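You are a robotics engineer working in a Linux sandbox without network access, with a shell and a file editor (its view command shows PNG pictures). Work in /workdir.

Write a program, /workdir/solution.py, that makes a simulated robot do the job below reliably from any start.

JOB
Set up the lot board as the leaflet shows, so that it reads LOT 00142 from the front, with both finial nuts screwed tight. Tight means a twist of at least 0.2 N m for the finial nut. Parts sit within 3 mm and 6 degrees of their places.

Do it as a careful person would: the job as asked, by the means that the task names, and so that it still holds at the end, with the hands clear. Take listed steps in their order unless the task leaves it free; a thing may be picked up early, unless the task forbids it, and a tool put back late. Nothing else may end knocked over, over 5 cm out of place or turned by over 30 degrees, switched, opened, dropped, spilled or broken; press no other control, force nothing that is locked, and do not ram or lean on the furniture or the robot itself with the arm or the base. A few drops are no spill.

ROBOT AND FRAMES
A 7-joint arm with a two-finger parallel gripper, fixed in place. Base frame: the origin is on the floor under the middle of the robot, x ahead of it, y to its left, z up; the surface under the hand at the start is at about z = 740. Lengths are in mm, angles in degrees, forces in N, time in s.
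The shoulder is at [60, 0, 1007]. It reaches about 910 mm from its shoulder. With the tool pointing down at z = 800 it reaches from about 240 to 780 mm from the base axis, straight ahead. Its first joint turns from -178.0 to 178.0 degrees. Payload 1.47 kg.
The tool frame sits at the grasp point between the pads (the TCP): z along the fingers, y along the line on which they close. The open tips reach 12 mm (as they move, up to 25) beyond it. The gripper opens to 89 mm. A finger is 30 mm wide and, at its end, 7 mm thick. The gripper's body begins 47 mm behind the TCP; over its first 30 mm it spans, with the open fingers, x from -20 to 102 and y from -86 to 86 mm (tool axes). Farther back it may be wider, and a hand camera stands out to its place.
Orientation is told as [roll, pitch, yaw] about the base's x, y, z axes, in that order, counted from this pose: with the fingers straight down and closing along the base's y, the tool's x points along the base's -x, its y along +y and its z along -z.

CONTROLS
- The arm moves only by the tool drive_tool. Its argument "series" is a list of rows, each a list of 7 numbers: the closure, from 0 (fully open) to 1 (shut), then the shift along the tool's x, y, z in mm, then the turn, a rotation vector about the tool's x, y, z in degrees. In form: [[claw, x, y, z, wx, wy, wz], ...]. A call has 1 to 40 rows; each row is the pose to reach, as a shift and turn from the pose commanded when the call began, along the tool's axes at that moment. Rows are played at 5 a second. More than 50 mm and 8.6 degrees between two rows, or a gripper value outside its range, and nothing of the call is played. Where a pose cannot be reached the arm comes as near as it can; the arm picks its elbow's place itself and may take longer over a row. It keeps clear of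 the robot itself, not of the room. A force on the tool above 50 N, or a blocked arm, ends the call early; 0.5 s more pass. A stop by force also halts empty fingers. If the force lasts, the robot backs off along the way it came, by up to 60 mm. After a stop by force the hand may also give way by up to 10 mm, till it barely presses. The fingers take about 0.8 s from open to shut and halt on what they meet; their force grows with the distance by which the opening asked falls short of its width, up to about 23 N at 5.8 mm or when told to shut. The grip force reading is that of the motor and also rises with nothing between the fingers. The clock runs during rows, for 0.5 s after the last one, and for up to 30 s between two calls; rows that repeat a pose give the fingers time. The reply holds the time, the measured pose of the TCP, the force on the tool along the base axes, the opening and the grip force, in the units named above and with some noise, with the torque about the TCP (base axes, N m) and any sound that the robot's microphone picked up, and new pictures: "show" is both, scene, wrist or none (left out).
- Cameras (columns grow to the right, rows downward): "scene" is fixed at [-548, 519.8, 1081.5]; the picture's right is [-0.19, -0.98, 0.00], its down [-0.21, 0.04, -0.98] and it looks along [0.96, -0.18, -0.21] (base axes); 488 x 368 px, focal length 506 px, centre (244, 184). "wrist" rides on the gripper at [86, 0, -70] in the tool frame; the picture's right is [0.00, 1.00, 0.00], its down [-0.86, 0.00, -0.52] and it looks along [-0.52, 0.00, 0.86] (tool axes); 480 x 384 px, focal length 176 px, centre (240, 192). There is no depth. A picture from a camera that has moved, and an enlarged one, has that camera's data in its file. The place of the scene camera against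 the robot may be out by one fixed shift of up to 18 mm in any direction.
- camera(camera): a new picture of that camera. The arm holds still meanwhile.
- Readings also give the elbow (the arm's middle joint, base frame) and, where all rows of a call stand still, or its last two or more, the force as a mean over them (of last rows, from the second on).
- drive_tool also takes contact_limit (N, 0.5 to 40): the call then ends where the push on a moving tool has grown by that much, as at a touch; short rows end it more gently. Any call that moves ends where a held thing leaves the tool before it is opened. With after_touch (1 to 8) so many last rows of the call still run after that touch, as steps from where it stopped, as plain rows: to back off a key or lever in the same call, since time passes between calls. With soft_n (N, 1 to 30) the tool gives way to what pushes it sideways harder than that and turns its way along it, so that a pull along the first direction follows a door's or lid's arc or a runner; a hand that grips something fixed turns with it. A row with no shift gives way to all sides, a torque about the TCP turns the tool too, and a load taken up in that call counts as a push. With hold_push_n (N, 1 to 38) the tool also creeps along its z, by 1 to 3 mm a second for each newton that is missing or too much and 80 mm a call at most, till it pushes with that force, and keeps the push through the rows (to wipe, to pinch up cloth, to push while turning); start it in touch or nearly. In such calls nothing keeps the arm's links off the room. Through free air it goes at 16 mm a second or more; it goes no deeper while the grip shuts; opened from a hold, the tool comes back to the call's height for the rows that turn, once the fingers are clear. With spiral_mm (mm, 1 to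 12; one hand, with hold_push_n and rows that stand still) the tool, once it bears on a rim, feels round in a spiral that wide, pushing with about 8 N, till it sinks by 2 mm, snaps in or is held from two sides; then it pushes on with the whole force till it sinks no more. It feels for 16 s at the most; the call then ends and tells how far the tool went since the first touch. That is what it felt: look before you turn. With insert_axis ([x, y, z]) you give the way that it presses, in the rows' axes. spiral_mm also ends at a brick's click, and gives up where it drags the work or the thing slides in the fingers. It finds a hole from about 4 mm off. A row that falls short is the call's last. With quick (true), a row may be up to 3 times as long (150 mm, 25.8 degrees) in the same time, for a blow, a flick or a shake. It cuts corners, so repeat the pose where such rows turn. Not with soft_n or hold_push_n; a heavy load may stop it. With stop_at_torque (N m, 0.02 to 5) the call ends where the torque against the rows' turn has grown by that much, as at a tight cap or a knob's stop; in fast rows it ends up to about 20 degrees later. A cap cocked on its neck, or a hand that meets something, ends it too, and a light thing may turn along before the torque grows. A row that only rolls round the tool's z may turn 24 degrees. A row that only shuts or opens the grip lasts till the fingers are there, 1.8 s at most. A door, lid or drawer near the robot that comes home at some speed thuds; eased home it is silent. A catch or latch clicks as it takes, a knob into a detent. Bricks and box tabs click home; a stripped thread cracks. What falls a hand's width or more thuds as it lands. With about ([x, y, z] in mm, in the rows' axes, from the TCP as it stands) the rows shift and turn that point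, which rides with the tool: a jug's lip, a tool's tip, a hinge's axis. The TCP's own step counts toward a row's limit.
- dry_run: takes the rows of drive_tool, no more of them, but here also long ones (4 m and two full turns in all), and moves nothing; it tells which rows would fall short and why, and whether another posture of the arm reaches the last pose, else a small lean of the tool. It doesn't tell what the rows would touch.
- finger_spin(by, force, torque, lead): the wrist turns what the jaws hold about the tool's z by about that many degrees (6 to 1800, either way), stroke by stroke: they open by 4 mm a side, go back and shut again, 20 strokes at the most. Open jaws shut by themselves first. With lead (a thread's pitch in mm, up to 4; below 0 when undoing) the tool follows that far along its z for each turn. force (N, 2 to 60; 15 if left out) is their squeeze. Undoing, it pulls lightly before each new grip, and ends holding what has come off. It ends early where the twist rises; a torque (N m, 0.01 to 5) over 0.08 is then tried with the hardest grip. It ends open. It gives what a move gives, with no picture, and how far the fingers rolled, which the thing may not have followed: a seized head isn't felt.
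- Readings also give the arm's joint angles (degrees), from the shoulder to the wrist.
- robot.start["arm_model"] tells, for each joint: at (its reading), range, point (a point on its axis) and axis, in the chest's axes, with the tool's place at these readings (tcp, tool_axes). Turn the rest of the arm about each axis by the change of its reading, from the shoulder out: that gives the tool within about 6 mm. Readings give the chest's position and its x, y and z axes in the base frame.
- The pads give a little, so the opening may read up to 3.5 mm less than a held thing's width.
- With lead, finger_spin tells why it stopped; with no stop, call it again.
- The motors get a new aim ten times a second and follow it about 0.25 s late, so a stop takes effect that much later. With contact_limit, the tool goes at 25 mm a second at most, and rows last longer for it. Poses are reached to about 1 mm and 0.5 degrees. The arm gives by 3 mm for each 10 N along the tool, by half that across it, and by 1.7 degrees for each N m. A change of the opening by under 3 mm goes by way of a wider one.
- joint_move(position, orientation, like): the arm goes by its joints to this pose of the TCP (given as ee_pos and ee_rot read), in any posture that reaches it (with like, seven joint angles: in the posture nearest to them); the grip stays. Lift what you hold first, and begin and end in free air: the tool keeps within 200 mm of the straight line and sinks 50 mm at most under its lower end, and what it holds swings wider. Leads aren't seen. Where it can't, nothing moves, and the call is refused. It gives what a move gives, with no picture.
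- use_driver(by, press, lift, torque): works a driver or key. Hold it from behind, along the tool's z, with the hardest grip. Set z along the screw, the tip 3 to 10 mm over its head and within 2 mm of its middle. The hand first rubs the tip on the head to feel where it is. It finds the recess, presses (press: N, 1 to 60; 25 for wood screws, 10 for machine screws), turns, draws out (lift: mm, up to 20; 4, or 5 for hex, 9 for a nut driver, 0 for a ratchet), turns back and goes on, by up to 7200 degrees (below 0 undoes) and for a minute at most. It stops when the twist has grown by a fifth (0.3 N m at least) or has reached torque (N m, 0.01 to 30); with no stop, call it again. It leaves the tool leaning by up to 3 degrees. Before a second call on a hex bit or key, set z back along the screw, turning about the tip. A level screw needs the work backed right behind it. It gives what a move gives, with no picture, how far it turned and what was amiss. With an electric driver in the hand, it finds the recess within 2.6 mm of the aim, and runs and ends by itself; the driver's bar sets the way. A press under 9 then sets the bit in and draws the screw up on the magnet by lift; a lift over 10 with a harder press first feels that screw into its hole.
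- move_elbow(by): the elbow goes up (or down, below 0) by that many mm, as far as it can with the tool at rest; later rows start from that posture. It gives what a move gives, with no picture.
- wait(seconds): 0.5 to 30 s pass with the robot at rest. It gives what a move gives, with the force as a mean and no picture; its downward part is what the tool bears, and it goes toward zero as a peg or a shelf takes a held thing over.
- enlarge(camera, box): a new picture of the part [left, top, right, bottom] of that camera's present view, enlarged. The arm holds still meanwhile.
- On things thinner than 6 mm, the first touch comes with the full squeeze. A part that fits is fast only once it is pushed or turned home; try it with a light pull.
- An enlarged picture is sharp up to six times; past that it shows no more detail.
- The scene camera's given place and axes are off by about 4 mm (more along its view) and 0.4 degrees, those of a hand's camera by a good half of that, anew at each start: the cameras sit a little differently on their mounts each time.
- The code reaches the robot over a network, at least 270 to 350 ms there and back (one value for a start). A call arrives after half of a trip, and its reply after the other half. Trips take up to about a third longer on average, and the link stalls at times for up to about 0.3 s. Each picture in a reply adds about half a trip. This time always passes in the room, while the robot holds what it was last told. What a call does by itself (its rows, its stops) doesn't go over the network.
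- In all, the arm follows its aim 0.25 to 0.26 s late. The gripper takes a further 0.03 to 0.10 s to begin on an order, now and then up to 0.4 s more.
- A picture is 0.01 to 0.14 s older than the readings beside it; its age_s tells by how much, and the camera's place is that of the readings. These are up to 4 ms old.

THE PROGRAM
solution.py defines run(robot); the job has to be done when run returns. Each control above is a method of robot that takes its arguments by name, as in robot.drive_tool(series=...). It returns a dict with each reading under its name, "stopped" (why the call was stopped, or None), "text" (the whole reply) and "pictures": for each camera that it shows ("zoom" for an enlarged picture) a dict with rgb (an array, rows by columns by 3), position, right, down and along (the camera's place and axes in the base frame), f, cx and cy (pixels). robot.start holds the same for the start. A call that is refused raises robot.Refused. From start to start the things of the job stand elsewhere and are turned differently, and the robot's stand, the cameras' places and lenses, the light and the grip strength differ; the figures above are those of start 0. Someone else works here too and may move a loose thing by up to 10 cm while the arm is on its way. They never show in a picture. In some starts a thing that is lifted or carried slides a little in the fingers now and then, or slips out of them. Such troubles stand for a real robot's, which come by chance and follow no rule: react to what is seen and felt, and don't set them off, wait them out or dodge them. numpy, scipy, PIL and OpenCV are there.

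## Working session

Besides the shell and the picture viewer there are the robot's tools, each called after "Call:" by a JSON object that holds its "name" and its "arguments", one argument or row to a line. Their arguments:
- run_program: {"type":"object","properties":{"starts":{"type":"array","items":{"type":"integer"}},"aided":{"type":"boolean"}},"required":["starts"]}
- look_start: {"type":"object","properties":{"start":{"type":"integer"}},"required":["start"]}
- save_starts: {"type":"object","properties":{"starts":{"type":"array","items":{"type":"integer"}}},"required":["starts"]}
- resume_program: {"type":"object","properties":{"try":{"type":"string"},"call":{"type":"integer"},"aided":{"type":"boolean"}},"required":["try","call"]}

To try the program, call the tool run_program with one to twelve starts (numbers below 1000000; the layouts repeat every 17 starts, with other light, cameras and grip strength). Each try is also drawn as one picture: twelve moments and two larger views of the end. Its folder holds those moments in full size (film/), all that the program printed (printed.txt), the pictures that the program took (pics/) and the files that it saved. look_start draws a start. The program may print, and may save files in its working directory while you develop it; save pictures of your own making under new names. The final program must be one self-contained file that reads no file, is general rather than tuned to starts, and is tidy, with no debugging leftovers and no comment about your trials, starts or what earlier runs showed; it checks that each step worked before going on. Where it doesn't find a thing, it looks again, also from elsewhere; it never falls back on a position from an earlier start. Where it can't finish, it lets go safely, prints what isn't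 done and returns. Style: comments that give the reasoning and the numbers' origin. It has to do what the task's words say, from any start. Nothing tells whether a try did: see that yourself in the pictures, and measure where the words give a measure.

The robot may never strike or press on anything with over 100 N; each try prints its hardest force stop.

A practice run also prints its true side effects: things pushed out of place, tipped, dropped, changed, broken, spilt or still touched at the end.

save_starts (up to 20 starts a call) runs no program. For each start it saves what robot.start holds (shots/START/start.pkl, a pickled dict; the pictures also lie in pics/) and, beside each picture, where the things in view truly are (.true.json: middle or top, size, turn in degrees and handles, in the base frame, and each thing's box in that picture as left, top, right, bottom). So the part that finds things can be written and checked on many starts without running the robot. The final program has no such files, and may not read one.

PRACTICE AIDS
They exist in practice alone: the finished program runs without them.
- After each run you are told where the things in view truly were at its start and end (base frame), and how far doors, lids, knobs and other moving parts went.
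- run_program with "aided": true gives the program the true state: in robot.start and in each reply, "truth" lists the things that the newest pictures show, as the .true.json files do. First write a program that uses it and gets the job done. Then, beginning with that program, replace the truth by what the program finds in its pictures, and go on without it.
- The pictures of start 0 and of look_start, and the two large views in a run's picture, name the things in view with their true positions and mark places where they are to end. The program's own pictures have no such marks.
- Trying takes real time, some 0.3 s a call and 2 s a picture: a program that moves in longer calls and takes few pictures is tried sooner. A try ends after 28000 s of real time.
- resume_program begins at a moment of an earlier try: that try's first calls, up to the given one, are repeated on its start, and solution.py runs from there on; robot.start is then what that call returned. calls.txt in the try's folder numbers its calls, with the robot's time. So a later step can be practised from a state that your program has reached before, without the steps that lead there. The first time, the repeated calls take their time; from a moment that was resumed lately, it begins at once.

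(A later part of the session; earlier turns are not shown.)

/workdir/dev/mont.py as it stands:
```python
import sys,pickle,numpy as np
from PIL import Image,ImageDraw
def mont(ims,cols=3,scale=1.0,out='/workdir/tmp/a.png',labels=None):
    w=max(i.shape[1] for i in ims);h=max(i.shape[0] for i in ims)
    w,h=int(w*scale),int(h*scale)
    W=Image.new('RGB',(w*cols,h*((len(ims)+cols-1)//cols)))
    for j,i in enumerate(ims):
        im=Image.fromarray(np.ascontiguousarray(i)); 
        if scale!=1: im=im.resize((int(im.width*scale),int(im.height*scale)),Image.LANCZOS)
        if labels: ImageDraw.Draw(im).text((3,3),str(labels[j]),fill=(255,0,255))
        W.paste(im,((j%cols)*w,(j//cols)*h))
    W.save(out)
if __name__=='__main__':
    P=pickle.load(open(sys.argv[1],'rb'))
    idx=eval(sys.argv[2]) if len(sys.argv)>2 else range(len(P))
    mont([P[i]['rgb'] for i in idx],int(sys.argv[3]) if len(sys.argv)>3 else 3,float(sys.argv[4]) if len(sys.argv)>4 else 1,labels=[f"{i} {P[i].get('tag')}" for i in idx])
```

```bash
cd /workdir && head -c 29000 dev/p3_job.py
```

```text
# ---------------------------------------------------------------- the job
DUMP, JOINTS = [], []
import re
ABOVE = TABLE + 210       # TCP height at which the fingertips clear the finished board by 25 mm
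PITCH, THREAD = 1.25, 7.3   # the M8 stud's pitch, and how far the nut screws down it
TWIST = 0.3               # N m; half as much again as the job asks
NUT_GRIP = 27.5           # TCP over the nut's underside
SIGHT_RANGE = 275.0       # camera over what it measures: 0.26 mm a pixel, with the hand clear of all
LOOK_LEAN = 18.0          # puts what is right under the camera well above the fingers in its picture


class Part:
    """A loose part: how it looks, how it is gripped, and where it is."""

    def __init__(self, name, shape, screen, thickness, opening, grips, T):
        self.name, self.shape, self.screen = name, shape, screen
        self.thickness, self.opening = thickness, opening
        self.grips = grips          # possible tool poses in the part's own frame
        self.T = T
        self.in_hand = None         # its pose in the tool frame while held
        self.lost = False           # it is no longer at T


def pinch(height, yaw, lean, thickness, x=0.0):
    """A grip whose fingertips, 30 mm wide, have their lowest corner at this height."""
    return (pose(yaw=yaw) @ hand((x, 0, height + 15 * abs(np.sin(np.radians(lean)))), 0, lean)
            @ shift(z=-tip_reach(thickness)))


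def tile_part(digit, T):
    # The deepest grip ends 10 mm over the holder's rails and is the firmest; the others keep
    # the hand higher where it must. Leaning along the tile gains reach.
    grips = [pinch(TILE_H - depth, yaw, lean, TILE_T, -depth / 2 * np.sin(np.radians(lean)))
             for depth in (44, 32, 20) for lean in (0, 12, 20) for yaw in (0, 180)]
    return Part(f"tile {digit}", TILE, [box(21, 4.5, (-1, 73))], TILE_T, 22, grips, T)


def bar_part(T):
    # Leaning 30 degrees and 20 mm off the middle, the camera keeps one hole in view
    # while the bar is held. The pads' middle is 18 mm up, their lowest corner 2.
    grips = [pose(yaw=yaw) @ hand((-20, 0, 19), 0, 30) @ shift(z=-15) for yaw in (0, 180)]
    return Part("header bar", BAR, [box(158, 12.5, (-1, 29))], BAR_T, 38, grips, T)


def nut_part(T):
    # The pads take the drum, with their lowest corner 3 mm over its underside. Leaning
    # keeps the hand off the frame where a nut stands close to it.
    grips = [pinch(3, yaw, lean, NUT_D) for lean in (0, -15) for yaw in range(0, 360, 15)]
    return Part("finial nut", NUT, [box(14, 14, (-1, 35))], NUT_D, 42, grips, T)


def corners(low_high):
    return lattice(*low_high.T)


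def between(left, right):
    """The pose on the table midway between two points, with x from the first to the second."""
    return pose((*(left + right)[:2] / 2, TABLE), np.degrees(np.arctan2(*(right - left)[1::-1])))


class Job:
    def __init__(self, robot):
        self.robot, self.arm = robot, Arm(robot)
        self.arm.learn_camera()
        self.frame = self.leaflet = self.bar = None
        self.nuts, self.holders, self.walls = [], [], []
        self.tiles_in, self.bar_on, self.nuts_on = 0, False, 0
        self.holders_lost = False
        self.blocked = []           # hand poses at which something was in the way

    # ------------------------------------------------------------ keeping clear
    def obstacles(self, skip=()):
        things = [(shift(*SHOULDER, TABLE), box(70, 70, (0, 330)))]       # the robot's own column
        things += [(T, box(2000, (0, 500), 2000)) for T in self.walls]
        if self.frame is not None and "frame" not in skip:
            things += [(self.frame, box(165, 48, (0, SLOT_FLOOR))),
                       (self.frame, box(156, 11, (0, POST_TOP + BAR_H * self.bar_on)))]
            things += [(self.frame, box((x - 13, x + 13), 13, (0, STUD_TOP + 21 * self.bar_on)))
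                       for x in (-STUD_X, STUD_X)]
        for T, places, tiles in self.holders:
            if not any(gap(T, part.T) < 130 for part in skip if isinstance(part, Part) and part.shape is TILE):
                things.append((T, box(holder_length(places) / 2, 25, (0, HOLDER_TOP))))
                things += [(T, tile_box(x, HOLDER_FLOOR)) for _, x in tiles]
        things += [(part.T, part.screen[0]) for part in [self.bar, *self.nuts]
                   if part and part not in skip and part is not self.arm.load]
        if self.leaflet is not None:
            things.append((self.leaflet @ pose(roll=-SHEET_LEAN), box(SHEET_W / 2, (0, 90), (0, SHEET_H))))
        return things

    def clearance(self, points, skip=()):
        least = 100.0
        for T, (low, high) in self.obstacles(skip):
            local = apply(inv(T), points)
            least = min(least, np.linalg.norm(local - np.clip(local, low, high), axis=1).min())
        return least

    def strain(self, T, opening, skip=(), wanted=30):
        """How bad a hand pose is: near to other things, or near to an end of the arm's range."""
        room = self.clearance(apply(T, hand_hull(opening)), skip)
        roll, far = abs(wrist_roll(T)), stretch(at_height(T, max(T[2, 3], ABOVE - 40)))
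        return (max(0, wanted - room) ** 2 / 3 + max(0, roll - 140) ** 2 / 6 + roll / 90
                + max(0, far - 612, 270 - stretch(T)) ** 2 / 10)

    def safe_height(self, T):
        """The TCP height at which hand and load, even if it slides, clear all on the table."""
        load = self.arm.load
        if not load:
            return ABOVE
        lowest = apply(T @ load.in_hand, corners(load.screen[0]))[:, 2].min()
        return max(ABOVE, T[2, 3] - lowest + TABLE + STUD_TOP + 21 * self.bar_on + 35)

    def travel(self, goal):
        """Up, round, and to the goal or the safe height over it, whichever is higher."""
        arm = self.arm
        # Joints 1 and 3 creep against each other from move to move, till one is at its end.
        first, _, third = arm.reply["joint angles"][:3]
        if abs(first) > 170 or (not arm.load and max(abs(first - polar(arm.T)[1]), abs(third)) > 70):
            note('stand up', arm.reply["joint angles"], stretch(arm.T))
            self.stand_up()
        if arm.T[2, 3] < self.safe_height(arm.T) - 5:
            arm.free_line(at_height(arm.T, self.safe_height(arm.T)))
        goal = at_height(goal, max(goal[2, 3], self.safe_height(goal)))
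        hull = hand_hull(arm.opening)
        if arm.load:
            hull = np.vstack([hull, apply(arm.load.in_hand, np.linspace(*arm.load.screen[0], 20)),
                              apply(arm.load.in_hand, corners(arm.load.screen[0]))])
        paths = [arm.swing_path(goal, inset) for inset in (0, 50, 100, 150)]
        rooms = [np.array([self.clearance(apply(T, hull), ["frame"]) for T in path]) for path in paths]
        best = np.argmin([np.mean(np.maximum(0, 40 - room) ** 2) + k for k, room in enumerate(rooms)])
        if best or rooms[best].min() < 20: note('rooms', best, np.array([r.min() for r in rooms]))
        if rooms[best].min() < 3:
            raise Trouble("there is no clear way for the hand")
        if arm.follow(paths[best]):
            raise Trouble(f"a move was stopped: {arm.reply['stopped']}")
        JOINTS.append([round(v) for v in (polar(arm.T)[1], *arm.reply['joint angles'][:3], arm.reply['joint angles'][6] - wrist_roll(arm.T))])

    def look_down(self, spots, points=None, yaw=None, height=303.0, lean=LOOK_LEAN):
        """Brings the camera over one of the spots, in the easiest pose that shows the points."""
        arm, points = self.arm, spots if points is None else points

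        def cost(T):
            turn = wrist_roll(T) - wrist_roll(arm.T) if yaw is None else 6 * wrap(yaw_of(T) - yaw)
            return (self.strain(T, arm.opening, ["frame"], 55) + 40 * (1 - arm.would_show(T, points))
                    + abs(turn) / 30)

        self.travel(min((hand((*spot[:2], TABLE + height), (yaw or 0) + turn, lean) @ shift(*-CAMERA_ON_HAND)
                         for spot in spots for turn in range(0, 360, 15)), key=cost))

    # ------------------------------------------------------------ finding things
    def survey_view(self, bearing, radius=300.0, z=1170.0):
        """A picture outwards over the table. At this radius the hand stays near the robot."""
        options = [hand(from_polar(r, bearing, z), bearing + 180, 26) for r in radius - np.arange(0, 100, 20)]
        self.travel(min(options, key=lambda T: self.strain(T, FULL_OPENING, wanted=40) - polar(T)[0] / 20))
        return self.arm.look()

    def stand_up(self):
        """Goes up, in, and into the elbow-up posture that wrist_roll assumes."""
        arm = self.arm
        bearing = polar(arm.T)[1]
        place = from_polar(300, bearing, 1170)
        try:
            arm.free_line(at_height(arm.T, 1170))
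        except Trouble:         # with joint 1 at its end, the way inwards is the only one
            if arm.T[2, 3] < self.safe_height(arm.T) - 20:
                raise
        arm.free_line(shift(*(place - arm.T[:3, 3])) @ arm.T)
        posture = np.array([bearing, -30, 0, 110, 0, 90, 0])

        def take(like):
            return arm.ask(self.robot.joint_move, position=place.tolist(), like=like.tolist(),
                           orientation=[0, 0, wrap(bearing + 180)])
        try:
            take(posture)
        except Trouble:         # too far for one move
            take((posture + arm.reply["joint angles"]) / 2)
            take(posture)

    def sweep(self):
        """Looks round until the frame shows; returns the views by their bearing."""
        optics, first = self.arm.optics, polar(self.arm.T)[1]
        views, bearing = {}, first
        for _ in range(8):
            view = views[bearing] = self.survey_view(bearing)
            optics.tint = table_tint(np.vstack([v.colour[::4, ::4].reshape(-1, 3) for v in views.values()]))
            self.frame = find_frame(Plan([view], from_polar(450, bearing, 0), 400), frame_shape())
            if self.frame is not None:
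                return views
            # Go on at the side that shows more dark wood, but in the end try both.
            ends = min(views), max(views)
            wood = [share([views[end]], lattice([0], [0], [0]) + [
                from_polar(r, end + side * a, TABLE) for r in range(280, 700, 10) for a in range(0, 40)],
                "dark wood") for end, side in zip(ends, (-1, 1))]
            right = (wood[0] > wood[1] and ends[0] > first - 80) or ends[1] > first + 80
            bearing = ends[0] - 30 if right else ends[1] + 30
        raise GiveUp("the lot board frame isn't to be seen")

    def survey(self):
        """Finds all the things. Where one is missing, looks further round and from elsewhere."""
        self.stand_up()
        seen = self.sweep()
        middle = polar(self.frame)[1]
        views = [view for bearing, view in seen.items() if abs(bearing - middle) < 65]
        ring = apply(self.frame, lattice(np.arange(-200, 201, 5), [-90, -70, 70, 90], [0]))
        colours = np.vstack([view.sample(view.project(ring[view.shows(ring)])[0][None])[0]
                             for view in views if view.shows(ring).any()])
        self.arm.optics.tint = table_tint(colours)
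        for offsets, radius, z in (((-35, 0, 35), 300, 1170), ((-55, -18, 18, 55), 340, 1200)):
            wanted = [middle + d for d in offsets
                      if radius != 300 or min(abs(middle + d - b) for b in seen) > 10]
            views += [self.survey_view(b, radius, z)
                      for b in sorted(wanted, reverse=polar(self.arm.T)[1] > middle)]
            plan = Plan(views, from_polar(400, middle, 0), 560)
            frame = find_frame(Plan(views, self.frame[:2, 3], 280), frame_shape())   # one view may show only part
            self.frame = self.frame if frame is None else frame
            plan.take(self.frame, 165, 48)
            self.leaflet = find_leaflet(plan)
            if self.leaflet is not None:
                plan.take(self.leaflet, SHEET_W / 2 + 5, (5, 200))
                for view in views:
                    view.screens.append((self.leaflet @ pose(roll=-SHEET_LEAN) @ shift(z=-5),
                                         [box(SHEET_W / 2 + 12, (0, 1), (0, SHEET_H + 20))]))
            bar, nuts, self.holders = find_bar(plan), find_nuts(plan), find_holders(plan)
            self.bar = None if bar is None else bar_part(bar)
            self.nuts = [nut_part(T) for T in nuts]
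            ends = [apply(T, lattice([-1, 1], [0], [0]) * holder_length(n) / 2) for T, n, _ in self.holders]
            self.walls = find_walls(plan, np.vstack([apply(self.frame, corners(box(165, 48, 0))), *ends]))
            if self.bar and len(self.nuts) == 2 and len(self.holders) == 2 and self.leaflet is not None:
                break
        note('survey', len(views), 'frame', tell(self.frame), 'bar', tell(bar), 'nuts', *[tell(T) for T in nuts], 'leaflet', tell(self.leaflet))
        note('walls', *[(round(yaw_of(w), 1), round(-inv(w)[1, 3])) for w in self.walls])
        for T, p, tiles in self.holders: note(' holder', tell(T), p, [(d, int(x)) for d, x in tiles])

    def plan_round(self, T, turn):
        """Fresh pictures of the place round a thing, from a side that changes with each turn."""
        self.arm.open_to(FULL_OPENING) if not self.arm.load else None
        bearing = polar(T)[1]
        offsets, radius, z = (((-12, 12), 320, 1170), ((-30, 0, 30), 340, 1200), ((-45, -15, 15, 45), 290, 1130))[turn]
        plan = Plan([self.survey_view(bearing + d, radius, z) for d in offsets], T[:2, 3], 330 + 100 * turn)
        if self.leaflet is not None:
            plan.take(self.leaflet, SHEET_W / 2 + 5, (5, 400))
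        return plan

    def search(self, name, T, finder):
        """Looks for a thing that isn't where it was, up to three times."""
        for turn in range(3):
            found = finder(self.plan_round(T, turn))
            if found is not None:
                note('found again', name)
                return found
        raise GiveUp(f"the {name} isn't to be seen")

    def board(self):
        return frame_shape(self.tiles_in, self.bar_on)

    def calibrate(self):
        """Sees the frame from both ends, two heights and two leans, which gives the camera's error too."""
        optics, views = self.arm.optics, []
        for turn, x, height, lean in ((0, -70, 290, 0), (0, 70, 390, 32), (180, 70, 390, 0), (180, -70, 310, 32)):
            self.look_down(apply(self.frame, [(x, 0, 0)]), None, yaw_of(self.frame) + turn, height, lean)
            views.append(self.arm.look(apply(self.frame, corners(box(165, 48, (0, 70)))), 15))
            views.append(self.arm.look(apply(self.frame, corners(box((x - 35, x + 35), 45, (20, 72)))), 10))
        results = []
        for y in (0, -5, 5, -10, 10):
            optics.mount = np.zeros(6)
            T, support = fit(views, self.board(), self.frame @ shift(y=y), reaches=(8, 5, 4, 3, 2, 1.5, 1),
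                             calibrate=True)
            note('calibrate', y, tell(T), support, optics.mount, front_brass(views, T))
            # A fit on the wrong edges has under half the support, and no brass where the strips
            # are. The task puts the camera's error at a few mm and tenths of a degree.
            if support > 0.6 and front_brass(views, T) > 0.25 and np.abs(optics.mount[3:]).max() < 0.8:
                self.frame = T
                return
        optics.mount = np.zeros(6)
        self.find_frame_again()
        raise Trouble("the frame wasn't where it had been seen")

    def find_frame_again(self):
        self.frame = self.search("frame", self.frame, lambda plan: find_frame(plan, self.board()))

    def check_frame(self, area, slack=0.0):
        """Measures the frame from where the hand is; tells whether it is still about there.

        A pose that is known better than this look can tell is kept, up to a slack in mm.
        """
        views = [self.arm.look(apply(self.frame, corners(part)), 8) for part in (box(165, 48, (0, 90)), area)]
        T, support = fit(views, self.board(), self.frame, reaches=(3, 2, 1.5, 1))
        if support < 0.65:
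            T, support = fit_near(views, self.board(), self.frame, ON_TABLE, (6, 4, 2, 1.5, 1), (-6, 0, 6), (-6, 0, 6))
        note('  frame', tell(T), support, six_of(inv(self.frame) @ T)[[0, 1, 5]])
        if support > 0.5 and gap(T, self.frame) + 2.5 * abs(wrap(yaw_of(T) - yaw_of(self.frame))) > slack:
            self.frame = T
        return support > 0.5

    def sight(self, centre_of, T, yaw):
        """A stud's or a hole's place, seen from straight above, where its height does no harm.

        Things that must meet are seen from the same distance and with the hand turned as it will be
        for gripping or placing, so the camera's errors cancel. None if the thing doesn't show.
        """
        self.look_down([T[:3, 3]], None, yaw, T[2, 3] - TABLE + SIGHT_RANGE)
        found = centre_of(self.arm.look([T[:3, 3]], 15), T)
        note('  sight', centre_of.__name__, None if found is None else apply(inv(T), found)[:2])
        return found

    def sight_stud(self, x, yaw):
        for _ in range(2):
            stud = self.sight(stud_centre, self.frame @ shift(x, 0, STUD_TOP), yaw)
            if stud is not None:
                return stud
            if not self.check_frame(box((x - 50, x + 50), 50, (0, POST_TOP))):
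                self.find_frame_again()
        raise Trouble("a stud can't be made out")

    # ------------------------------------------------------------ picking and placing
    def choose_grip(self, part, place=None):
        def cost(grip):
            total = self.strain(part.T @ grip, part.opening, [part])
            if place is not None:
                total += self.strain(place @ grip, part.opening, [part, "frame"])
            misses = [six_of(inv(T) @ part.T @ grip) for T in self.blocked]
            total += 100 * sum(np.linalg.norm(miss[:3]) < 15 and np.linalg.norm(miss[3:]) < 35 for miss in misses)
            return total + 60 * (1 + grip[2, 2]) + 2 * grip[2, 3]       # upright and deep, if it can be
        grip = min(part.grips, key=cost)
        note('  grip', part.name, grip[2, 3], np.degrees(np.arccos(-grip[2, 2])), cost(grip) - 2 * grip[2, 3], self.clearance(apply(part.T @ grip, hand_hull(part.opening)), [part]), 'roll', wrist_roll(part.T @ grip), None if place is None else wrist_roll(place @ grip))
        return grip

    def views_of(self, part):
        views = [self.arm.look(apply(part.T, corners(part.screen[0])), 15)]
        if part.shape is BAR:
            holes = apply(part.T, lattice([-STUD_X, STUD_X], [0], [BAR_H]))
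            views += [self.arm.look([hole], 26) for hole in holes[views[0].shows(holes)]]
        if part.shape is TILE:
            T, places, tiles = min(self.holders, key=lambda holder: gap(holder[0], part.T))
            others = [tile_box(x, HOLDER_FLOOR) for _, x in tiles if gap(T @ shift(x, 0, HOLDER_FLOOR), part.T) > 25]
            views[0].screens.append((T, holder_shape(places).boxes + others))
        return views

    def lose(self, part, why):
        part.lost = True
        self.holders_lost |= part.shape is TILE
        raise Trouble(f"the {part.name} {why}")

    def measure(self, part):
        """Fits the part, from a place that is good to some 10 mm, in pictures from above."""
        views = self.views_of(part)
        T, support = fit_near(views, part.shape, part.T, ON_TABLE if part.shape is BAR else UPRIGHT,
                              (5, 3, 2, 1), (0, -7, 7), (0, -5, 5))
        material, points = {TILE: (part.name[-1], lattice(np.arange(-17, 18, 2), [-1, 1], [TILE_H])),
                            BAR: ("dark wood", lattice(np.arange(-130, 131, 4), [-8, 8], [BAR_H])),
                            NUT: ("brass", lattice([-6, 0, 6], [-6, 0, 6], [25]))}[part.shape]
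        colour = share(views, apply(T, points), material)
        note('  measure', part.name, tell(T), support, colour, six_of(inv(part.T) @ T)[[0, 1, 5]], 'true', true_off(self.arm, T, part))
        if support < 0.55 or colour < 0.3:
            self.lose(part, "isn't where it was")
        part.T = T

    def pick(self, part, grip):
        arm = self.arm
        if part.shape is BAR:
            holes = [self.sight(hole_centre, part.T @ shift(x, 0, BAR_H), yaw_of(part.T @ grip)) for x in (-STUD_X, STUD_X)]
            if any(hole is None for hole in holes) or abs(np.linalg.norm(holes[0] - holes[1]) - 2 * STUD_X) > 3:
                self.lose(part, "isn't where it was")
            note('  holes', np.linalg.norm(holes[0] - holes[1]), six_of(inv(part.T) @ between(*holes))[[0, 1, 5]], 'true', true_off(arm, between(*holes), part))
            part.T = between(*holes)
        else:
            self.look_down([part.T[:3, 3]], apply(part.T, corners(part.screen[0])), yaw_of(part.T @ grip))
            self.measure(part)
        goal = part.T @ grip
        arm.open_to(part.opening)
        self.travel(goal)
        # A last look with the fingertips just over the part, in case it has been moved.
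        if arm.line(raised(goal, 40), 10, contact_limit=5):
            self.lose(part, "has something in the way over it")
        T, support = fit(self.views_of(part), part.shape, part.T, UPRIGHT, (3, 2, 1))
        note('  last look', support, six_of(inv(part.T) @ T)[:2], (inv(arm.T) @ T - inv(arm.T) @ part.T)[:2, 3])
        if support < 0.45 or gap(T, part.T) > 2.5:
            self.lose(part, "has moved")
        arm.settle(raised(goal, 38), within=1.0)
        if arm.line(goal, 5, contact_limit=4):
            self.blocked.append(goal)
            self.lose(part, "was in the fingers' way")
        arm.settle(goal)
        arm.open_to(0)
        note('  gripped', arm.opening, six_of(inv(goal) @ arm.T))
        if abs(arm.opening - part.thickness + 1) > 3:
            arm.open_to(part.opening)
            self.lose(part, "wasn't between the fingers")
        # The pads centre and square the part across themselves; the rest stays as it stood.
        off = six_of(inv(arm.T) @ goal) * [1, 0, 1, 0, 1, 0]
        part.in_hand, part.grip, arm.load = nudge(off) @ inv(grip), grip, part
        arm.free_line(raised(arm.T, 30), 6)

    def measure_held(self):
        """Finds how far the part has slid down in the fingers."""
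        arm, part = self.arm, self.arm.load
        T = arm.T @ part.in_hand
        if part.shape is BAR:
            views = [arm.picture((120, 0, 360, 192)), arm.picture((200, 0, 280, 64))]
        else:
            views = [arm.look(apply(T, corners(part.screen[0]) - [0, 0, 6]), 12)]
        for view in views:
            view.screens.pop()
        slid, support = fit(views, part.shape, T, SLIDING, (3, 2, 1))
        far, far_support = fit_near(views, part.shape, T, SLIDING, (3, 2, 1), zs=(-4, -8, -12, -16))
        note('  held', part.name, six_of(inv(T) @ slid)[2], support, 'far', six_of(inv(T) @ far)[2], far_support, arm.opening, 'true', true_off(arm, T, part))
        if far_support > support + 0.15:        # print and shadows have edges too
            slid, support = far, far_support
        if support > 0.5 and slid[2, 3] < T[2, 3] - 3:      # less is within this look's error
            part.in_hand = inv(arm.T) @ slid

    def carry(self, spot, area, slack=0.0):
        """Carries the load over its spot on the frame, measuring frame and load on the way."""
        arm = self.arm
        # The bar would hide the frame, so it first stops a little short of it.
        near = np.sign(apply(inv(self.frame), (*SHOULDER, 0))[1])
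        aside = shift(y=45 * near if arm.load.shape is BAR else 0)
        self.travel(self.frame @ aside @ spot @ inv(arm.load.in_hand))
        if not self.check_frame(area, slack):
            self.find_frame_again()
            raise Trouble("the frame wasn't where it had been seen")
        if arm.load.shape is not TILE:
            self.measure_held()
        note('  true', true_off(arm, arm.T @ arm.load.in_hand, arm.load))
        self.travel(self.frame @ spot @ inv(arm.load.in_hand))

    def height_over(self, place):
        return (self.arm.T @ self.arm.load.in_hand)[2, 3] - place[2, 3]

    def lower(self, place, top, keys, to=-6.0):
        """Lowers the load onto its place, which it first meets at the height top.

        keys are the points of the load that must be in line. Returns the height left.
        """
        arm = self.arm
        goal = place @ inv(arm.load.in_hand)
        touched = arm.line(raised(goal, top + 14), 10, contact_limit=5)     # if so, it hangs lower
        above = at_height(goal, arm.T[2, 3] + 6) if touched else raised(goal, top + 12)
        arm.settle(above, apply(arm.load.in_hand, keys), 0.4)
        note('  aim', touched, (apply(arm.T @ arm.load.in_hand, keys) - apply(place, keys))[:, :2])
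        arm.ease(raised(goal, to))
        note('  lowered', self.height_over(place), (apply(arm.T @ arm.load.in_hand, keys) - apply(place, keys))[:, :2], arm.reply['wrist_force'], arm.reply['ft_torque'])
        return self.height_over(place)

    def release(self, opening):
        self.arm.load = None
        self.arm.open_to(opening)
        self.arm.free_line(raised(self.arm.T, 40), 10)

    def put_back(self):
        """Sets the load down where it was picked up."""
        part = self.arm.load
        self.travel(part.T @ inv(part.in_hand))
        self.lower(part.T, HOLDER_TOP, [(0, 0, 0)])
        self.release(part.opening)

    def press_home(self, top):
        """Presses lightly on a part's top with the shut fingers; returns how far it stands too high."""
        arm = self.arm
        touch = hand(top[:3, 3] + [0, 0, tip_reach(0)], yaw_of(arm.T))
        arm.open_to(0)
        if not arm.line(raised(touch, 12), 10, contact_limit=5):
            arm.line(raised(touch, -6), 2, contact_limit=5)
        height = apply(arm.T, (0, 0, tip_reach(0)))[2] - top[2, 3]
        note('  pressed', height, arm.reply['wrist_force'])
        arm.free_line(raised(arm.T, 20))
        return height

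    # ------------------------------------------------------------ tiles
    def find_tile(self, digit):
        """Looks at the holders from the side until one shows the digit's tile and its face."""
        if self.holders_lost:
            self.find_holders_again()
        order = sorted(range(len(self.holders)), key=lambda k: digit not in dict(self.holders[k][2]))
        for k in order:
            T, places, tiles = self.holders[k]
            near = np.sign(apply(inv(T), (*SHOULDER, 0))[1])
            for side in (130 * near, 90 * near, -90 * near):
                self.look_down(apply(T, lattice([-40, 0, 40], [side], [0])),
                               apply(T, lattice(np.linspace(-0.5, 0.5, 9) * holder_length(places), [0], [0, 78])))
                view = self.arm.look(apply(T, corners(box(holder_length(places) / 2, 25, (0, 78)))), 12)
                T, support, tiles = fit_holder([view], T, places, [x for _, x in tiles])
                note(' holder', tell(T), support, [(d, int(x)) for d, x in tiles])
                if support < 0.4:
                    self.holders_lost = True
                    raise Trouble("a tile holder isn't where it was")
                self.holders[k] = T, places, tiles
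                if digit not in dict(tiles):
                    break
                facing = tile_facing(view, T @ shift(dict(tiles)[digit], 0, HOLDER_FLOOR))
                if facing is not None:
                    return tile_part(digit, facing)
        self.holders_lost = True
        raise Trouble(f"no tile {digit} shows in the holders")

    def find_holders_again(self):
        for k, (T, places, _) in enumerate(self.holders):
            def finder(plan):
                plan.take(self.frame, 165, 48)
                return next((h for h in find_holders(plan) if h[1] == places), None)
            self.holders[k] = self.search("tile holder", T, finder)
        self.holders_lost = False

    def set_tile(self, slot):
        arm, x = self.arm, slot_x(slot)
        spot, depth = shift(x, 0, SLOT_FLOOR), SLOT_MOUTH - SLOT_FLOOR
        if not arm.load:
            arm.open_to(FULL_OPENING)
            tile = self.find_tile(NUMBER[slot])
            self.pick(tile, self.choose_grip(tile, self.frame @ spot))
            for T, _, tiles in self.holders:
                tiles[:] = [(d, x) for d, x in tiles if gap(T @ shift(x, 0, HOLDER_FLOOR), tile.T) > 25]
        self.carry(spot, box((x - 60, x + 60), 48, (15, 72)))
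        # The fingertips stop 4 mm over the mouth, and the slot guides the tile the rest of the way.
        tips = apply(inv(arm.load.in_hand), lattice([-15, 15], [0], [tip_reach(TILE_T)]))[:, 2].min()
        # The mouth leaves 2.5 mm each way; along the slot the tile's place in the pads is least sure.
        for along in (0, 2, -2, 4, -4):
            place = self.frame @ shift(along) @ spot
            if self.lower(place, depth, 
```

```bash
cd /workdir && tail -c +29001 dev/p3_job.py
```

```text
[(-20, 0, 0), (20, 0, 0)], depth + 4 - tips) < depth - 10:
                break
            arm.free_line(raised(arm.T, 15), 10)
        else:
            raise Trouble(f"the {arm.load.name} doesn't go into its slot")
        self.release(18)
        self.press_home(self.frame @ spot @ shift(z=TILE_H))
        self.tiles_in += 1

    # ------------------------------------------------------------ header bar
    def plan_without_board(self, plan):
        plan.take(self.frame, 165, 48)
        for T, places, _ in self.holders:
            plan.take(T, holder_length(places) / 2, 25)
        return plan

    def fetch_bar(self, spot):
        self.arm.open_to(FULL_OPENING)
        if self.bar.lost:
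            self.bar = bar_part(self.search("header bar", self.bar.T, lambda plan: find_bar(self.plan_without_board(plan))))
        bar = self.bar
        for side in sorted((-120, 120), key=lambda y: abs(polar(bar.T @ shift(y=y))[0] - 400)):
            self.look_down(apply(bar.T, [(0, side, 0)]), apply(bar.T, lattice(np.arange(-160, 161, 40), [0], [14])))
            self.measure(bar)
            facing = bar_facing(self.arm.look(apply(bar.T, corners(box(78, 11, (0, 28)))), 5), bar.T)
            if facing is not None:
                break
        else:
            raise Trouble("the header bar's LOT plate doesn't show")
        bar.T = facing
        grip = self.choose_grip(bar, self.frame @ spot)
        studs = [self.sight_stud(x, yaw_of(self.frame @ grip)) for x in (-STUD_X, STUD_X)]
        note('  studs', np.linalg.norm(studs[0] - studs[1]), six_of(inv(self.frame) @ between(*studs))[[0, 1, 5]])
        self.frame = between(*studs)
        self.pick(bar, grip)

    def start_bar(self, spot):
        """Brings both holes 6 mm over the studs; tells whether that worked.

        An end that rests on its stud gives a torque of 0.3 N m at that depth. Any deeper, it
        would tilt the bar in the pads till the other end jams.
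        """
        arm, top = self.arm, STUD_TOP - POST_TOP
        studs = lattice([-STUD_X, STUD_X], [0], [0])
        held_up = np.ones(2)
        for along, across in ((0, 0), (0, 2), (0, -2), (2, 0), (-2, 0)):    # the chamfers catch 1.5 mm
            aim = between(*apply(self.frame, studs + lattice([along], across * held_up, [0])))
            height = self.lower(aim @ spot, top, studs, top - 6)
            tilting = arm.reply["ft_torque"] @ self.frame[:3, 1]
            note('  borne', tilting)
            if height < top - 4 and abs(tilting) < 0.15:
                return True
            if abs(tilting) > 0.15 and (along, across) == (0, 0):
                held_up = np.array([tilting > 0, tilting < 0])
            arm.free_line(raised(arm.T, 14), 10)
        return False

    def set_bar(self):
        arm, spot = self.arm, shift(z=POST_TOP)
        if not arm.load:
            self.fetch_bar(spot)
        self.carry(spot, box(70, 48, (15, 72)), 8.0)
        if not self.start_bar(spot):
            self.put_back()         # it may have tilted in the pads, which the table puts right
            raise Trouble("the header bar doesn't go over the studs")
        arm.ease(raised(arm.T, -6 - self.height_over(self.frame @ spot)))
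        note('  lowered', self.height_over(self.frame @ spot))
        self.release(38)
        self.press_home(self.frame @ spot @ shift(z=BAR_H))
        self.bar, self.bar_on = None, True

    # ------------------------------------------------------------ nuts
    def find_nuts_again(self, nut):
        def finder(plan):
            found = find_nuts(self.plan_without_board(plan))
            others = [other.T for other in self.nuts if other is not nut]
            found = [T for T in found if all(gap(T, other) > 20 for other in others)]
            return min(found, key=lambda T: gap(T, nut.T), default=None)
        nut.T, nut.lost = self.search("finial nut", nut.T, finder), False

    def fetch_nut(self, x, spot):
        self.arm.open_to(FULL_OPENING)
        nut = min(self.nuts, key=lambda part: gap(part.T, self.frame @ spot))
        if nut.lost:
            self.find_nuts_again(nut)
        stud = self.sight_stud(x, yaw_of(self.frame @ spot))
        self.frame = shift(*stud - apply(self.frame, (x, 0, STUD_TOP))) @ self.frame
        grip = self.choose_grip(nut)
        turn = pose(yaw=yaw_of(grip))
        nut.T = nut.T @ turn
        self.pick(nut, inv(turn) @ grip)

    def start_nut(self, x):
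        """Sets a nut over the stud's tip, where its thread begins."""
        # The nut is round, so the hand may arrive at any yaw: along the bar, camera inwards.
        arm, top = self.arm, STUD_TOP - POST_TOP - BAR_H
        spot = pose((x, 0, POST_TOP + BAR_H), 180 * (x < 0))
        if not arm.load:
            self.fetch_nut(x, spot)
        nut = arm.load
        self.carry(spot, box((x - 50, x + 50), 50, (0, POST_TOP)), 6.0)
        place = self.frame @ spot
        # On the stud's chamfer the nut stands 2 mm under the stud's top, on the thread 5.7 mm.
        if self.lower(place, top, [(0, 0, 0)]) > top - 4:
            self.measure_held()     # it may only have slid again
        if self.height_over(place) > top - 4:
            arm.drive([arm.T] * 3, hold_push_n=8, spiral_mm=3, insert_axis=(-arm.T[2, :3]).tolist())
            note('  spiral', self.height_over(place), arm.reply['wrist_force'], arm.reply['stopped'])
            if self.height_over(place) > top - 4:
                arm.free_line(raised(arm.T, 15), 5)
                self.put_back()
                raise Trouble("the finial nut doesn't go over its stud")
            arm.drive([arm.T] * 6, soft_n=1)        # sheds the side load that the search leaves
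            note('  eased', self.height_over(place), arm.reply['wrist_force'])
        # Where the nut now is, the stud is.
        found = (arm.T @ nut.in_hand)[:2, 3] - place[:2, 3]
        self.frame = shift(*found) @ self.frame
        self.nuts.remove(nut)
        arm.load = None
        arm.open_to(NUT_D + 8)

    def spin_nut(self, seat, height, by):
        """Turns the nut that stands so high over its seat; tells whether the twist rose to TWIST."""
        arm, turns = self.arm, by / 360
        # The hand follows the thread down, but must never get so low that the
        # fingertips rub on the bar, since that would feel like a tight nut.
        arm.free_line(hand(seat[:3, 3] + [0, 0, NUT_GRIP + max(height, turns * PITCH)], yaw_of(arm.T)), 5)
        reply = arm.ask(self.robot.finger_spin, by=by, force=15, torque=TWIST, lead=PITCH if by > 0 else -PITCH)
        arm.claw = 1 - arm.opening / FULL_OPENING
        note('  spin', [l for l in reply['text'].split('\n') if not re.match('time_s|ee_|wrist_f|grip|finger_f|elbow|chest|joint', l)], tell(arm.T), arm.opening, reply['time_s'])
        return "torque asked for" in reply["text"]

    def tighten_nut(self, x):
        arm, seat = self.arm, self.frame @ shift(x, 0, POST_TOP + BAR_H)
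        height = THREAD
        for _ in range(3):
            # Three times two turns take up the thread; the rest is for finding its start.
            tight = any(self.spin_nut(seat, height - 2 * k * PITCH, 720) for k in range(6))
            self.release(NUT_D + 16)
            height = self.press_home(seat @ shift(z=NUT_H))
            if tight and abs(height) < 2:
                self.nuts_on += 1
                return
            if height < -2:
                raise GiveUp("a finial nut has come off its stud")
            arm.open_to(NUT_D + 8)
            if tight:       # stiff while still high: it has started askew, so back it off
                self.spin_nut(seat, height, -360)
        raise GiveUp("a finial nut doesn't screw down")

    # ------------------------------------------------------------ the whole
    def persist(self, step, *args):
        """Does a step, with more tries after a trouble."""
        for _ in range(5):
            try:
                return step(*args)
            except Trouble as why:
                print(f"Trying again: {why}.")
                note('TROUBLE', why, tell(self.arm.T), self.arm.reply['time_s'])
                if isinstance(why, Dropped):
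                    self.arm.load = None
                    raise GiveUp("dropped")
        raise GiveUp("a step has failed five times")


def true_off(arm, T, part):
    if not arm.truth:
        return None
    h = {TILE: 36, BAR: 14, NUT: 17}[part.shape]
    t = min((t for t in arm.truth if part.name.split()[0] in t['name'] and 'holder' not in t['name']), key=lambda t: np.linalg.norm(apply(inv(T), t['centre']) - [0, 0, h]), default=None)
    return None if t is None else np.r_[apply(inv(T), t['centre']) - [0, 0, h], wrap(t['yaw'] - yaw_of(T))]


def run(robot):
    job = Job(robot)
    try:
        job.survey()
        job.persist(job.calibrate)
        for slot in range(5):
            job.persist(job.set_tile, slot)
        job.persist(job.set_bar)
        for x in (-STUD_X, STUD_X):
            job.persist(job.start_nut, x)
            job.tighten_nut(x)
        job.survey_view(polar(job.frame)[1])
    except (Trouble, GiveUp) as why:
        print("NOT DONE:", why)
        if not job.arm.load:
            job.arm.open_to(FULL_OPENING)
            job.survey_view(polar(job.arm.T)[1])
            job.survey_view(polar(job.frame)[1])
    finally:
        import pickle
        note('joints', JOINTS)
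        pickle.dump(DUMP, open('dump.pkl', 'wb'))
        open('log.txt', 'w').write('\n'.join(LOG))
```

```bash
cd /workdir && sed -n 186,335p dev/p1_see.py; cat dev/util.py; cat dev/rep.py
```

```text
NUT = Shape(rods=[(0, 0, 12.8, 2, 14)], rings=[(0, 0, 1.4, 12.5), (0, 0, 16.2, 12.5)],
            balls=[(0, 0, 23.3, 11.3)])


def tip_reach(opening):
    """How far the fingertips lie beyond the TCP: 24.5 mm when near shut, 12 when open."""
    return np.interp(opening, [30, 50, 70, 89], [24.5, 23, 19, 12])


def hand_boxes(opening):
    """Fingers, knuckles and palm in the tool frame, as far as the camera sees them."""
    tip, half = tip_reach(opening), opening / 2
    boxes = [box(40, 75, (-120, -47))]
    for side in (-1, 1):
        boxes.append(box(17, (side * (half - 0.5), side * (half + 11)), (-50, tip + 1.5)))
        boxes.append(box(22, (side * (half + 1), side * (half + 24)), (-50, tip - 28)))
        boxes.append(box(22, (side * 12, side * (half + 55)), (-60, tip - 52)))
    return boxes


# ---------------------------------------------------------------- pictures
def ramp(value, zero, one):
    return np.clip((value - zero) / (one - zero), 0, 1)


# How much a colour (brightness, red over green, green over blue, each as a logarithm
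# and less the table's) looks like a material. Each ramp lies between the values
# measured on that material and on the one most like it.
MATERIALS = {
    "table": lambda l, a, b: ramp(np.hypot(a, b), 0.09, 0.05),
    "dark wood": lambda l, a, b: (ramp(a, 0.05, 0.11) * ramp(b, 0.2, 0.13) * ramp(b, -0.2, -0.13)),
    "light wood": lambda l, a, b: (ramp(a, 0.07, 0.12) * ramp(b, 0.11, 0.18) * ramp(b, 0.45, 0.35)),
    "brass": lambda l, a, b: ramp(b, 0.28, 0.42) * ramp(a, -0.1, 0.0) * ramp(a, 0.38, 0.28),
    "paper": lambda l, a, b: (ramp(b, -0.02, -0.06) * ramp(l, -0.45, -0.25)
                              * ramp(np.hypot(a, b), 0.3, 0.22) * ramp(a, 0.06, 0.02)),
}


def tile_colour(digit):
    if digit == "0":
        return MATERIALS["paper"]

    def likeness(l, a, b):
        off = np.abs(wrap(np.degrees(np.arctan2(b, a)) - TILE_HUES[digit]))
        least = 0.34 if digit in "12" else 0.22     # the woods share these two hues, but paler
        return ramp(off, 19, 12) * ramp(np.hypot(a, b), least - 0.05, least + 0.05)
    return likeness


MATERIALS.update({digit: tile_colour(digit) for digit in ["0", *TILE_HUES]})


class Optics:
    """What is learnt about this camera: its error on the mount and the table's tint in it."""

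    def __init__(self):
        self.mount = np.zeros(6)
        self.tint = None


class View:
    """One wrist picture, with the hand's pose and opening at that time."""

    def __init__(self, picture, tool, opening, optics):
        self.tool, self.optics = tool, optics
        self.f, self.centre = picture["f"], np.array([picture["cx"], picture["cy"]])
        self.given = np.eye(4)
        self.given[:3] = np.column_stack([picture[k] for k in ("right", "down", "along", "position")])
        logs = np.log(cv2.GaussianBlur(picture["rgb"].astype(np.float32), (0, 0), 0.7) + 8)
        self.colour = np.dstack([logs.mean(2), logs[..., 0] - logs[..., 1], logs[..., 1] - logs[..., 2]])
        self.size = np.array(self.colour.shape[1::-1])
        self.screens = [(tool, hand_boxes(opening))]        # poses and boxes that block the view

    def camera(self, mount=None):
        return self.given @ nudge(self.optics.mount if mount is None else mount)

    def eye(self):
        return self.camera()[:3, 3]

    def project(self, points, mount=None):
        """Pixels and depths."""
        local = apply(inv(self.camera(mount)), points)
        return self.centre + self.f * local[:, :2] / np.maximum(local[:, 2:], 1.0), local[:, 2]

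    def shows(self, points, margin=2):
        """Which points lie in the picture and not behind the hand."""
        pixels, depth = self.project(points)
        seen = (depth > 20) & (pixels > margin).all(1) & (pixels < self.size - margin).all(1)
        for T, boxes in self.screens:
            seen[seen] = ~hidden(apply(inv(T), points[seen]), boxes, apply(inv(T), self.eye()))
        return seen

    def sample(self, pixels):
        """Colours at a 2-D array of pixel positions (a pixel's middle is at .5)."""
        pixels = (pixels - 0.5).astype(np.float32)
        return cv2.remap(self.colour, pixels[..., 0], pixels[..., 1], cv2.INTER_LINEAR,
                         borderMode=cv2.BORDER_REPLICATE)

    def colours(self, points):
        """Colours at these points less the table's, whose brightness varies by picture."""
        thin = self.colour[::4, ::4].reshape(-1, 3)
        table = np.linalg.norm(thin[:, 1:] - self.optics.tint[1:], axis=1) < 0.04
        level = np.median(thin[table, 0]) if table.mean() > 0.03 else self.optics.tint[0]
        pixels = self.project(points)[0]
        padded = np.resize(pixels, (len(pixels) // 1000 + 1, 1000, 2))   # remap wants a sheet
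        return self.sample(padded).reshape(-1, 3)[:len(pixels)] - [level, *self.optics.tint[1:]]


def table_tint(colours):
    """The commonest tan among these colours; floor, walls and paper are all greyer."""
    tan = colours[(colours[:, 2] > 0.08) & (colours[:, 2] < 0.45) & (colours[:, 0] > 4.2)]
    if len(tan) < 20:
        return np.median(colours, 0)
    tint = np.percentile(tan, [50, 70], axis=0)[[0, 0, 1], [0, 1, 2]]
    for _ in range(6):
        distance = np.linalg.norm(tan[:, 1:] - tint[1:], axis=1)
        tint = np.median(tan[distance <= max(0.035, distance.min())], 0)
    return tint


def likeness(views, points, *materials):
    """For each material how much each point looks like it, over the views; NaN if unseen."""
    total, count = np.zeros((len(materials), len(points))), np.zeros(len(points))
    for view in views:
        seen = view.shows(points)
        if seen.any():
            colours = view.colours(points[seen]).T
            total[:, seen] += [MATERIALS[name](*colours) for name in materials]
            count += seen
    return total / np.where(count > 0, count, np.nan)


def share(views, points, material):
    """The share of the points seen that look like the material; 0 if few are seen."""
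    values = likeness(views, points, material)[0]
    return np.nanmean(values) if np.isfinite(values).mean() > 0.25 else 0.0


# ---------------------------------------------------------------- exact places: edges
def find_edges(view, shape, T, reach):
    """For each outline point in view, the nearest clear edge within reach (mm) across it."""
    points, tangents = shape.outline(apply(inv(T), view.eye()))
    world = apply(T, points)
    pixels, depth = view.project(world)
    along = view.project(apply(T, points + tangents))[0] - pixels
    length = np.linalg.norm(along, axis=1)
    keep = view.shows(world, margin=4) & (length * depth / view.f > 0.25)    # not seen end on
    if not keep.any():
        return None
    points, pixels, scale = points[keep], pixels[keep], depth[keep] / view.f
import glob,json,os,pickle,numpy as np
from PIL import Image
from mont import mont
def load(run,skip_scene=True):
    out=[]
    d=(glob.glob(f'/workdir/runs/{run}') or glob.glob(f'/workdir/runs/{run}*'))[0]
    for f in sorted(glob.glob(d+'/pics/*.png'),key=lambda f:int(os.path.basename(f).split('_')[0])):
        if skip_scene and 'scene' in f: continue
        c=json.load(open(f[:-4]+'.json'))
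        for k in ('position','right','down','along'): c[k]=np.array(c[k],float)
        c['rgb']=np.array(Image.open(f).convert('RGB')); c['tag']=os.path.basename(f)[:-4]
        out.append(c)
    return out
import cv2
from scipy.spatial.transform import Rotation as Rot
def Rz(a): return Rot.from_euler('z',a,degrees=True).as_matrix()
def proj(c,P):
    d=np.asarray(P,float)-c['position']; z=d@c['along']
    return np.stack([c['cx']+c['f']*(d@c['right'])/z,c['cy']+c['f']*(d@c['down'])/z],-1)
def ortho(c,o,ax,ay,xr,yr,s,grid=10):
    xs=np.arange(xr[0],xr[1],1/s); ys=np.arange(yr[1],yr[0],-1/s)
    P=o+xs[None,:,None]*ax+ys[:,None,None]*ay
    uv=proj(c,P).astype(np.float32)-0.5
    im=cv2.remap(c['rgb'],uv[...,0],uv[...,1],cv2.INTER_CUBIC)
    im=(255*(im/255.)**0.7).astype(np.uint8)
    for x in range(int(np.ceil(xr[0]/grid))*grid,int(xr[1]),grid):
        u=int((x-xr[0])*s); im[::6,u]=(0,255,255); cv2.putText(im,str(x),(u+1,10),0,0.35,(0,255,0))
    for y in range(int(np.ceil(yr[0]/grid))*grid,int(yr[1]),grid):
        v=min(int((yr[1]-y)*s),im.shape[0]-1); im[v,::6]=(0,255,255); cv2.putText(im,str(y),(1,v-1),0,0.35,(0,255,0))
    return im
def truth(start):
    T={}
    for c in ('scene','wrist'):
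        for t in json.load(open(f'/workdir/shots/{start%17}/pics/000_{c}.true.json'))['things']:
            T[(t['name'],tuple(t['centre']))]=t
    out={}
    for t in T.values(): out.setdefault(t['name'].replace('number ','').replace(' tile','').replace('lot board ','').replace('finial ','').replace(' bar',''),[]).append((np.array(t['centre']),t['yaw']))
    return out
SURV=[(s,f'008_start{s}/') for s in (0,1,2)]+[(s,f'009_start{s}/') for s in (20,21,22,23,24,25,26,27,28,30,32,33)]
def views_of(S,pics,optics=None,opening=89):
    optics=optics or S.Optics()
    MOUNT=np.eye(4); MOUNT[:3]=np.c_[[0,1,0],[-.8563,0,-.5166],[-.5166,0,.8563],[86,0,-70]]
    V=[]
    for c in pics:
        v=S.View(c,np.eye(4),opening,optics); v=S.View(c,v.given@np.linalg.inv(MOUNT),opening,optics); v.rgb=c['rgb']; V.append(v)
    return V
def draw(S,v,items):
    im=(255*(v.rgb/255.)**.8).astype(np.uint8)
    for shape,T in items:
        P,_=shape.outline(S.apply(S.inv(T),v.eye())); W=S.apply(T,P); W=W[v.shows(W)]
        for u,w in v.project(W)[0]: im[int(w),int(u)]=(0,255,255); im[int(w)-1,int(u)]=(0,0,255)
    return im
def run_views(S,run):
    """all zoom views of a run with the dumped tool poses"""
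    d=glob.glob(f'/workdir/runs/{run}*')[0]
    D=pickle.load(open(glob.glob(d+'/**/dump.pkl',recursive=True)[0],'rb'))
    P=[c for c in load(os.path.basename(d)) if 'zoom' in c['tag']]
    o=S.Optics(); o.mount=D[-1]['mount'].copy(); o.tint=D[-1]['tint']
    V=[]
    for c,e in zip(P,D):
        v=S.View(c,e['tool'],e['opening'],o); v.rgb=c['rgb']; v.tag=c['tag']; v.e=e; V.append(v)
    return V
def recal(S,run):
    V=run_views(S,run); s=int(run.split('start')[1].strip('/')); T=truth(s); F=S.pose((*T['frame'][0][0][:2],740),T['frame'][0][1])
    n=[i for i,v in enumerate(V) if abs(v.tool[2,3]-1170)>3 and abs(v.tool[2,3]-1200)>3][0]
    V[0].optics.mount=np.zeros(6)
    F,sup=S.fit(V[n:n+8],S.frame_shape(),F,reaches=(6,5,4,3,2,1.5,1),calibrate=True)
    return V,F,T,n+8
import sys,glob,re,os
run=sys.argv[1]; pat=sys.argv[2] if len(sys.argv)>2 else '.'
for d in sorted(glob.glob(f'/workdir/runs/{run}*')):
    print('==',d.split('/')[-1])
    L=(open(d+'/log.txt').read().split('\n') if os.path.exists(d+'/log.txt') else [])+open(d+'/printed.txt').read().split('\n')
    for l in L:
        if re.search(pat,l): print(l.replace(', ',',').replace('.0,',',').replace('.0]',']')[:200])
```

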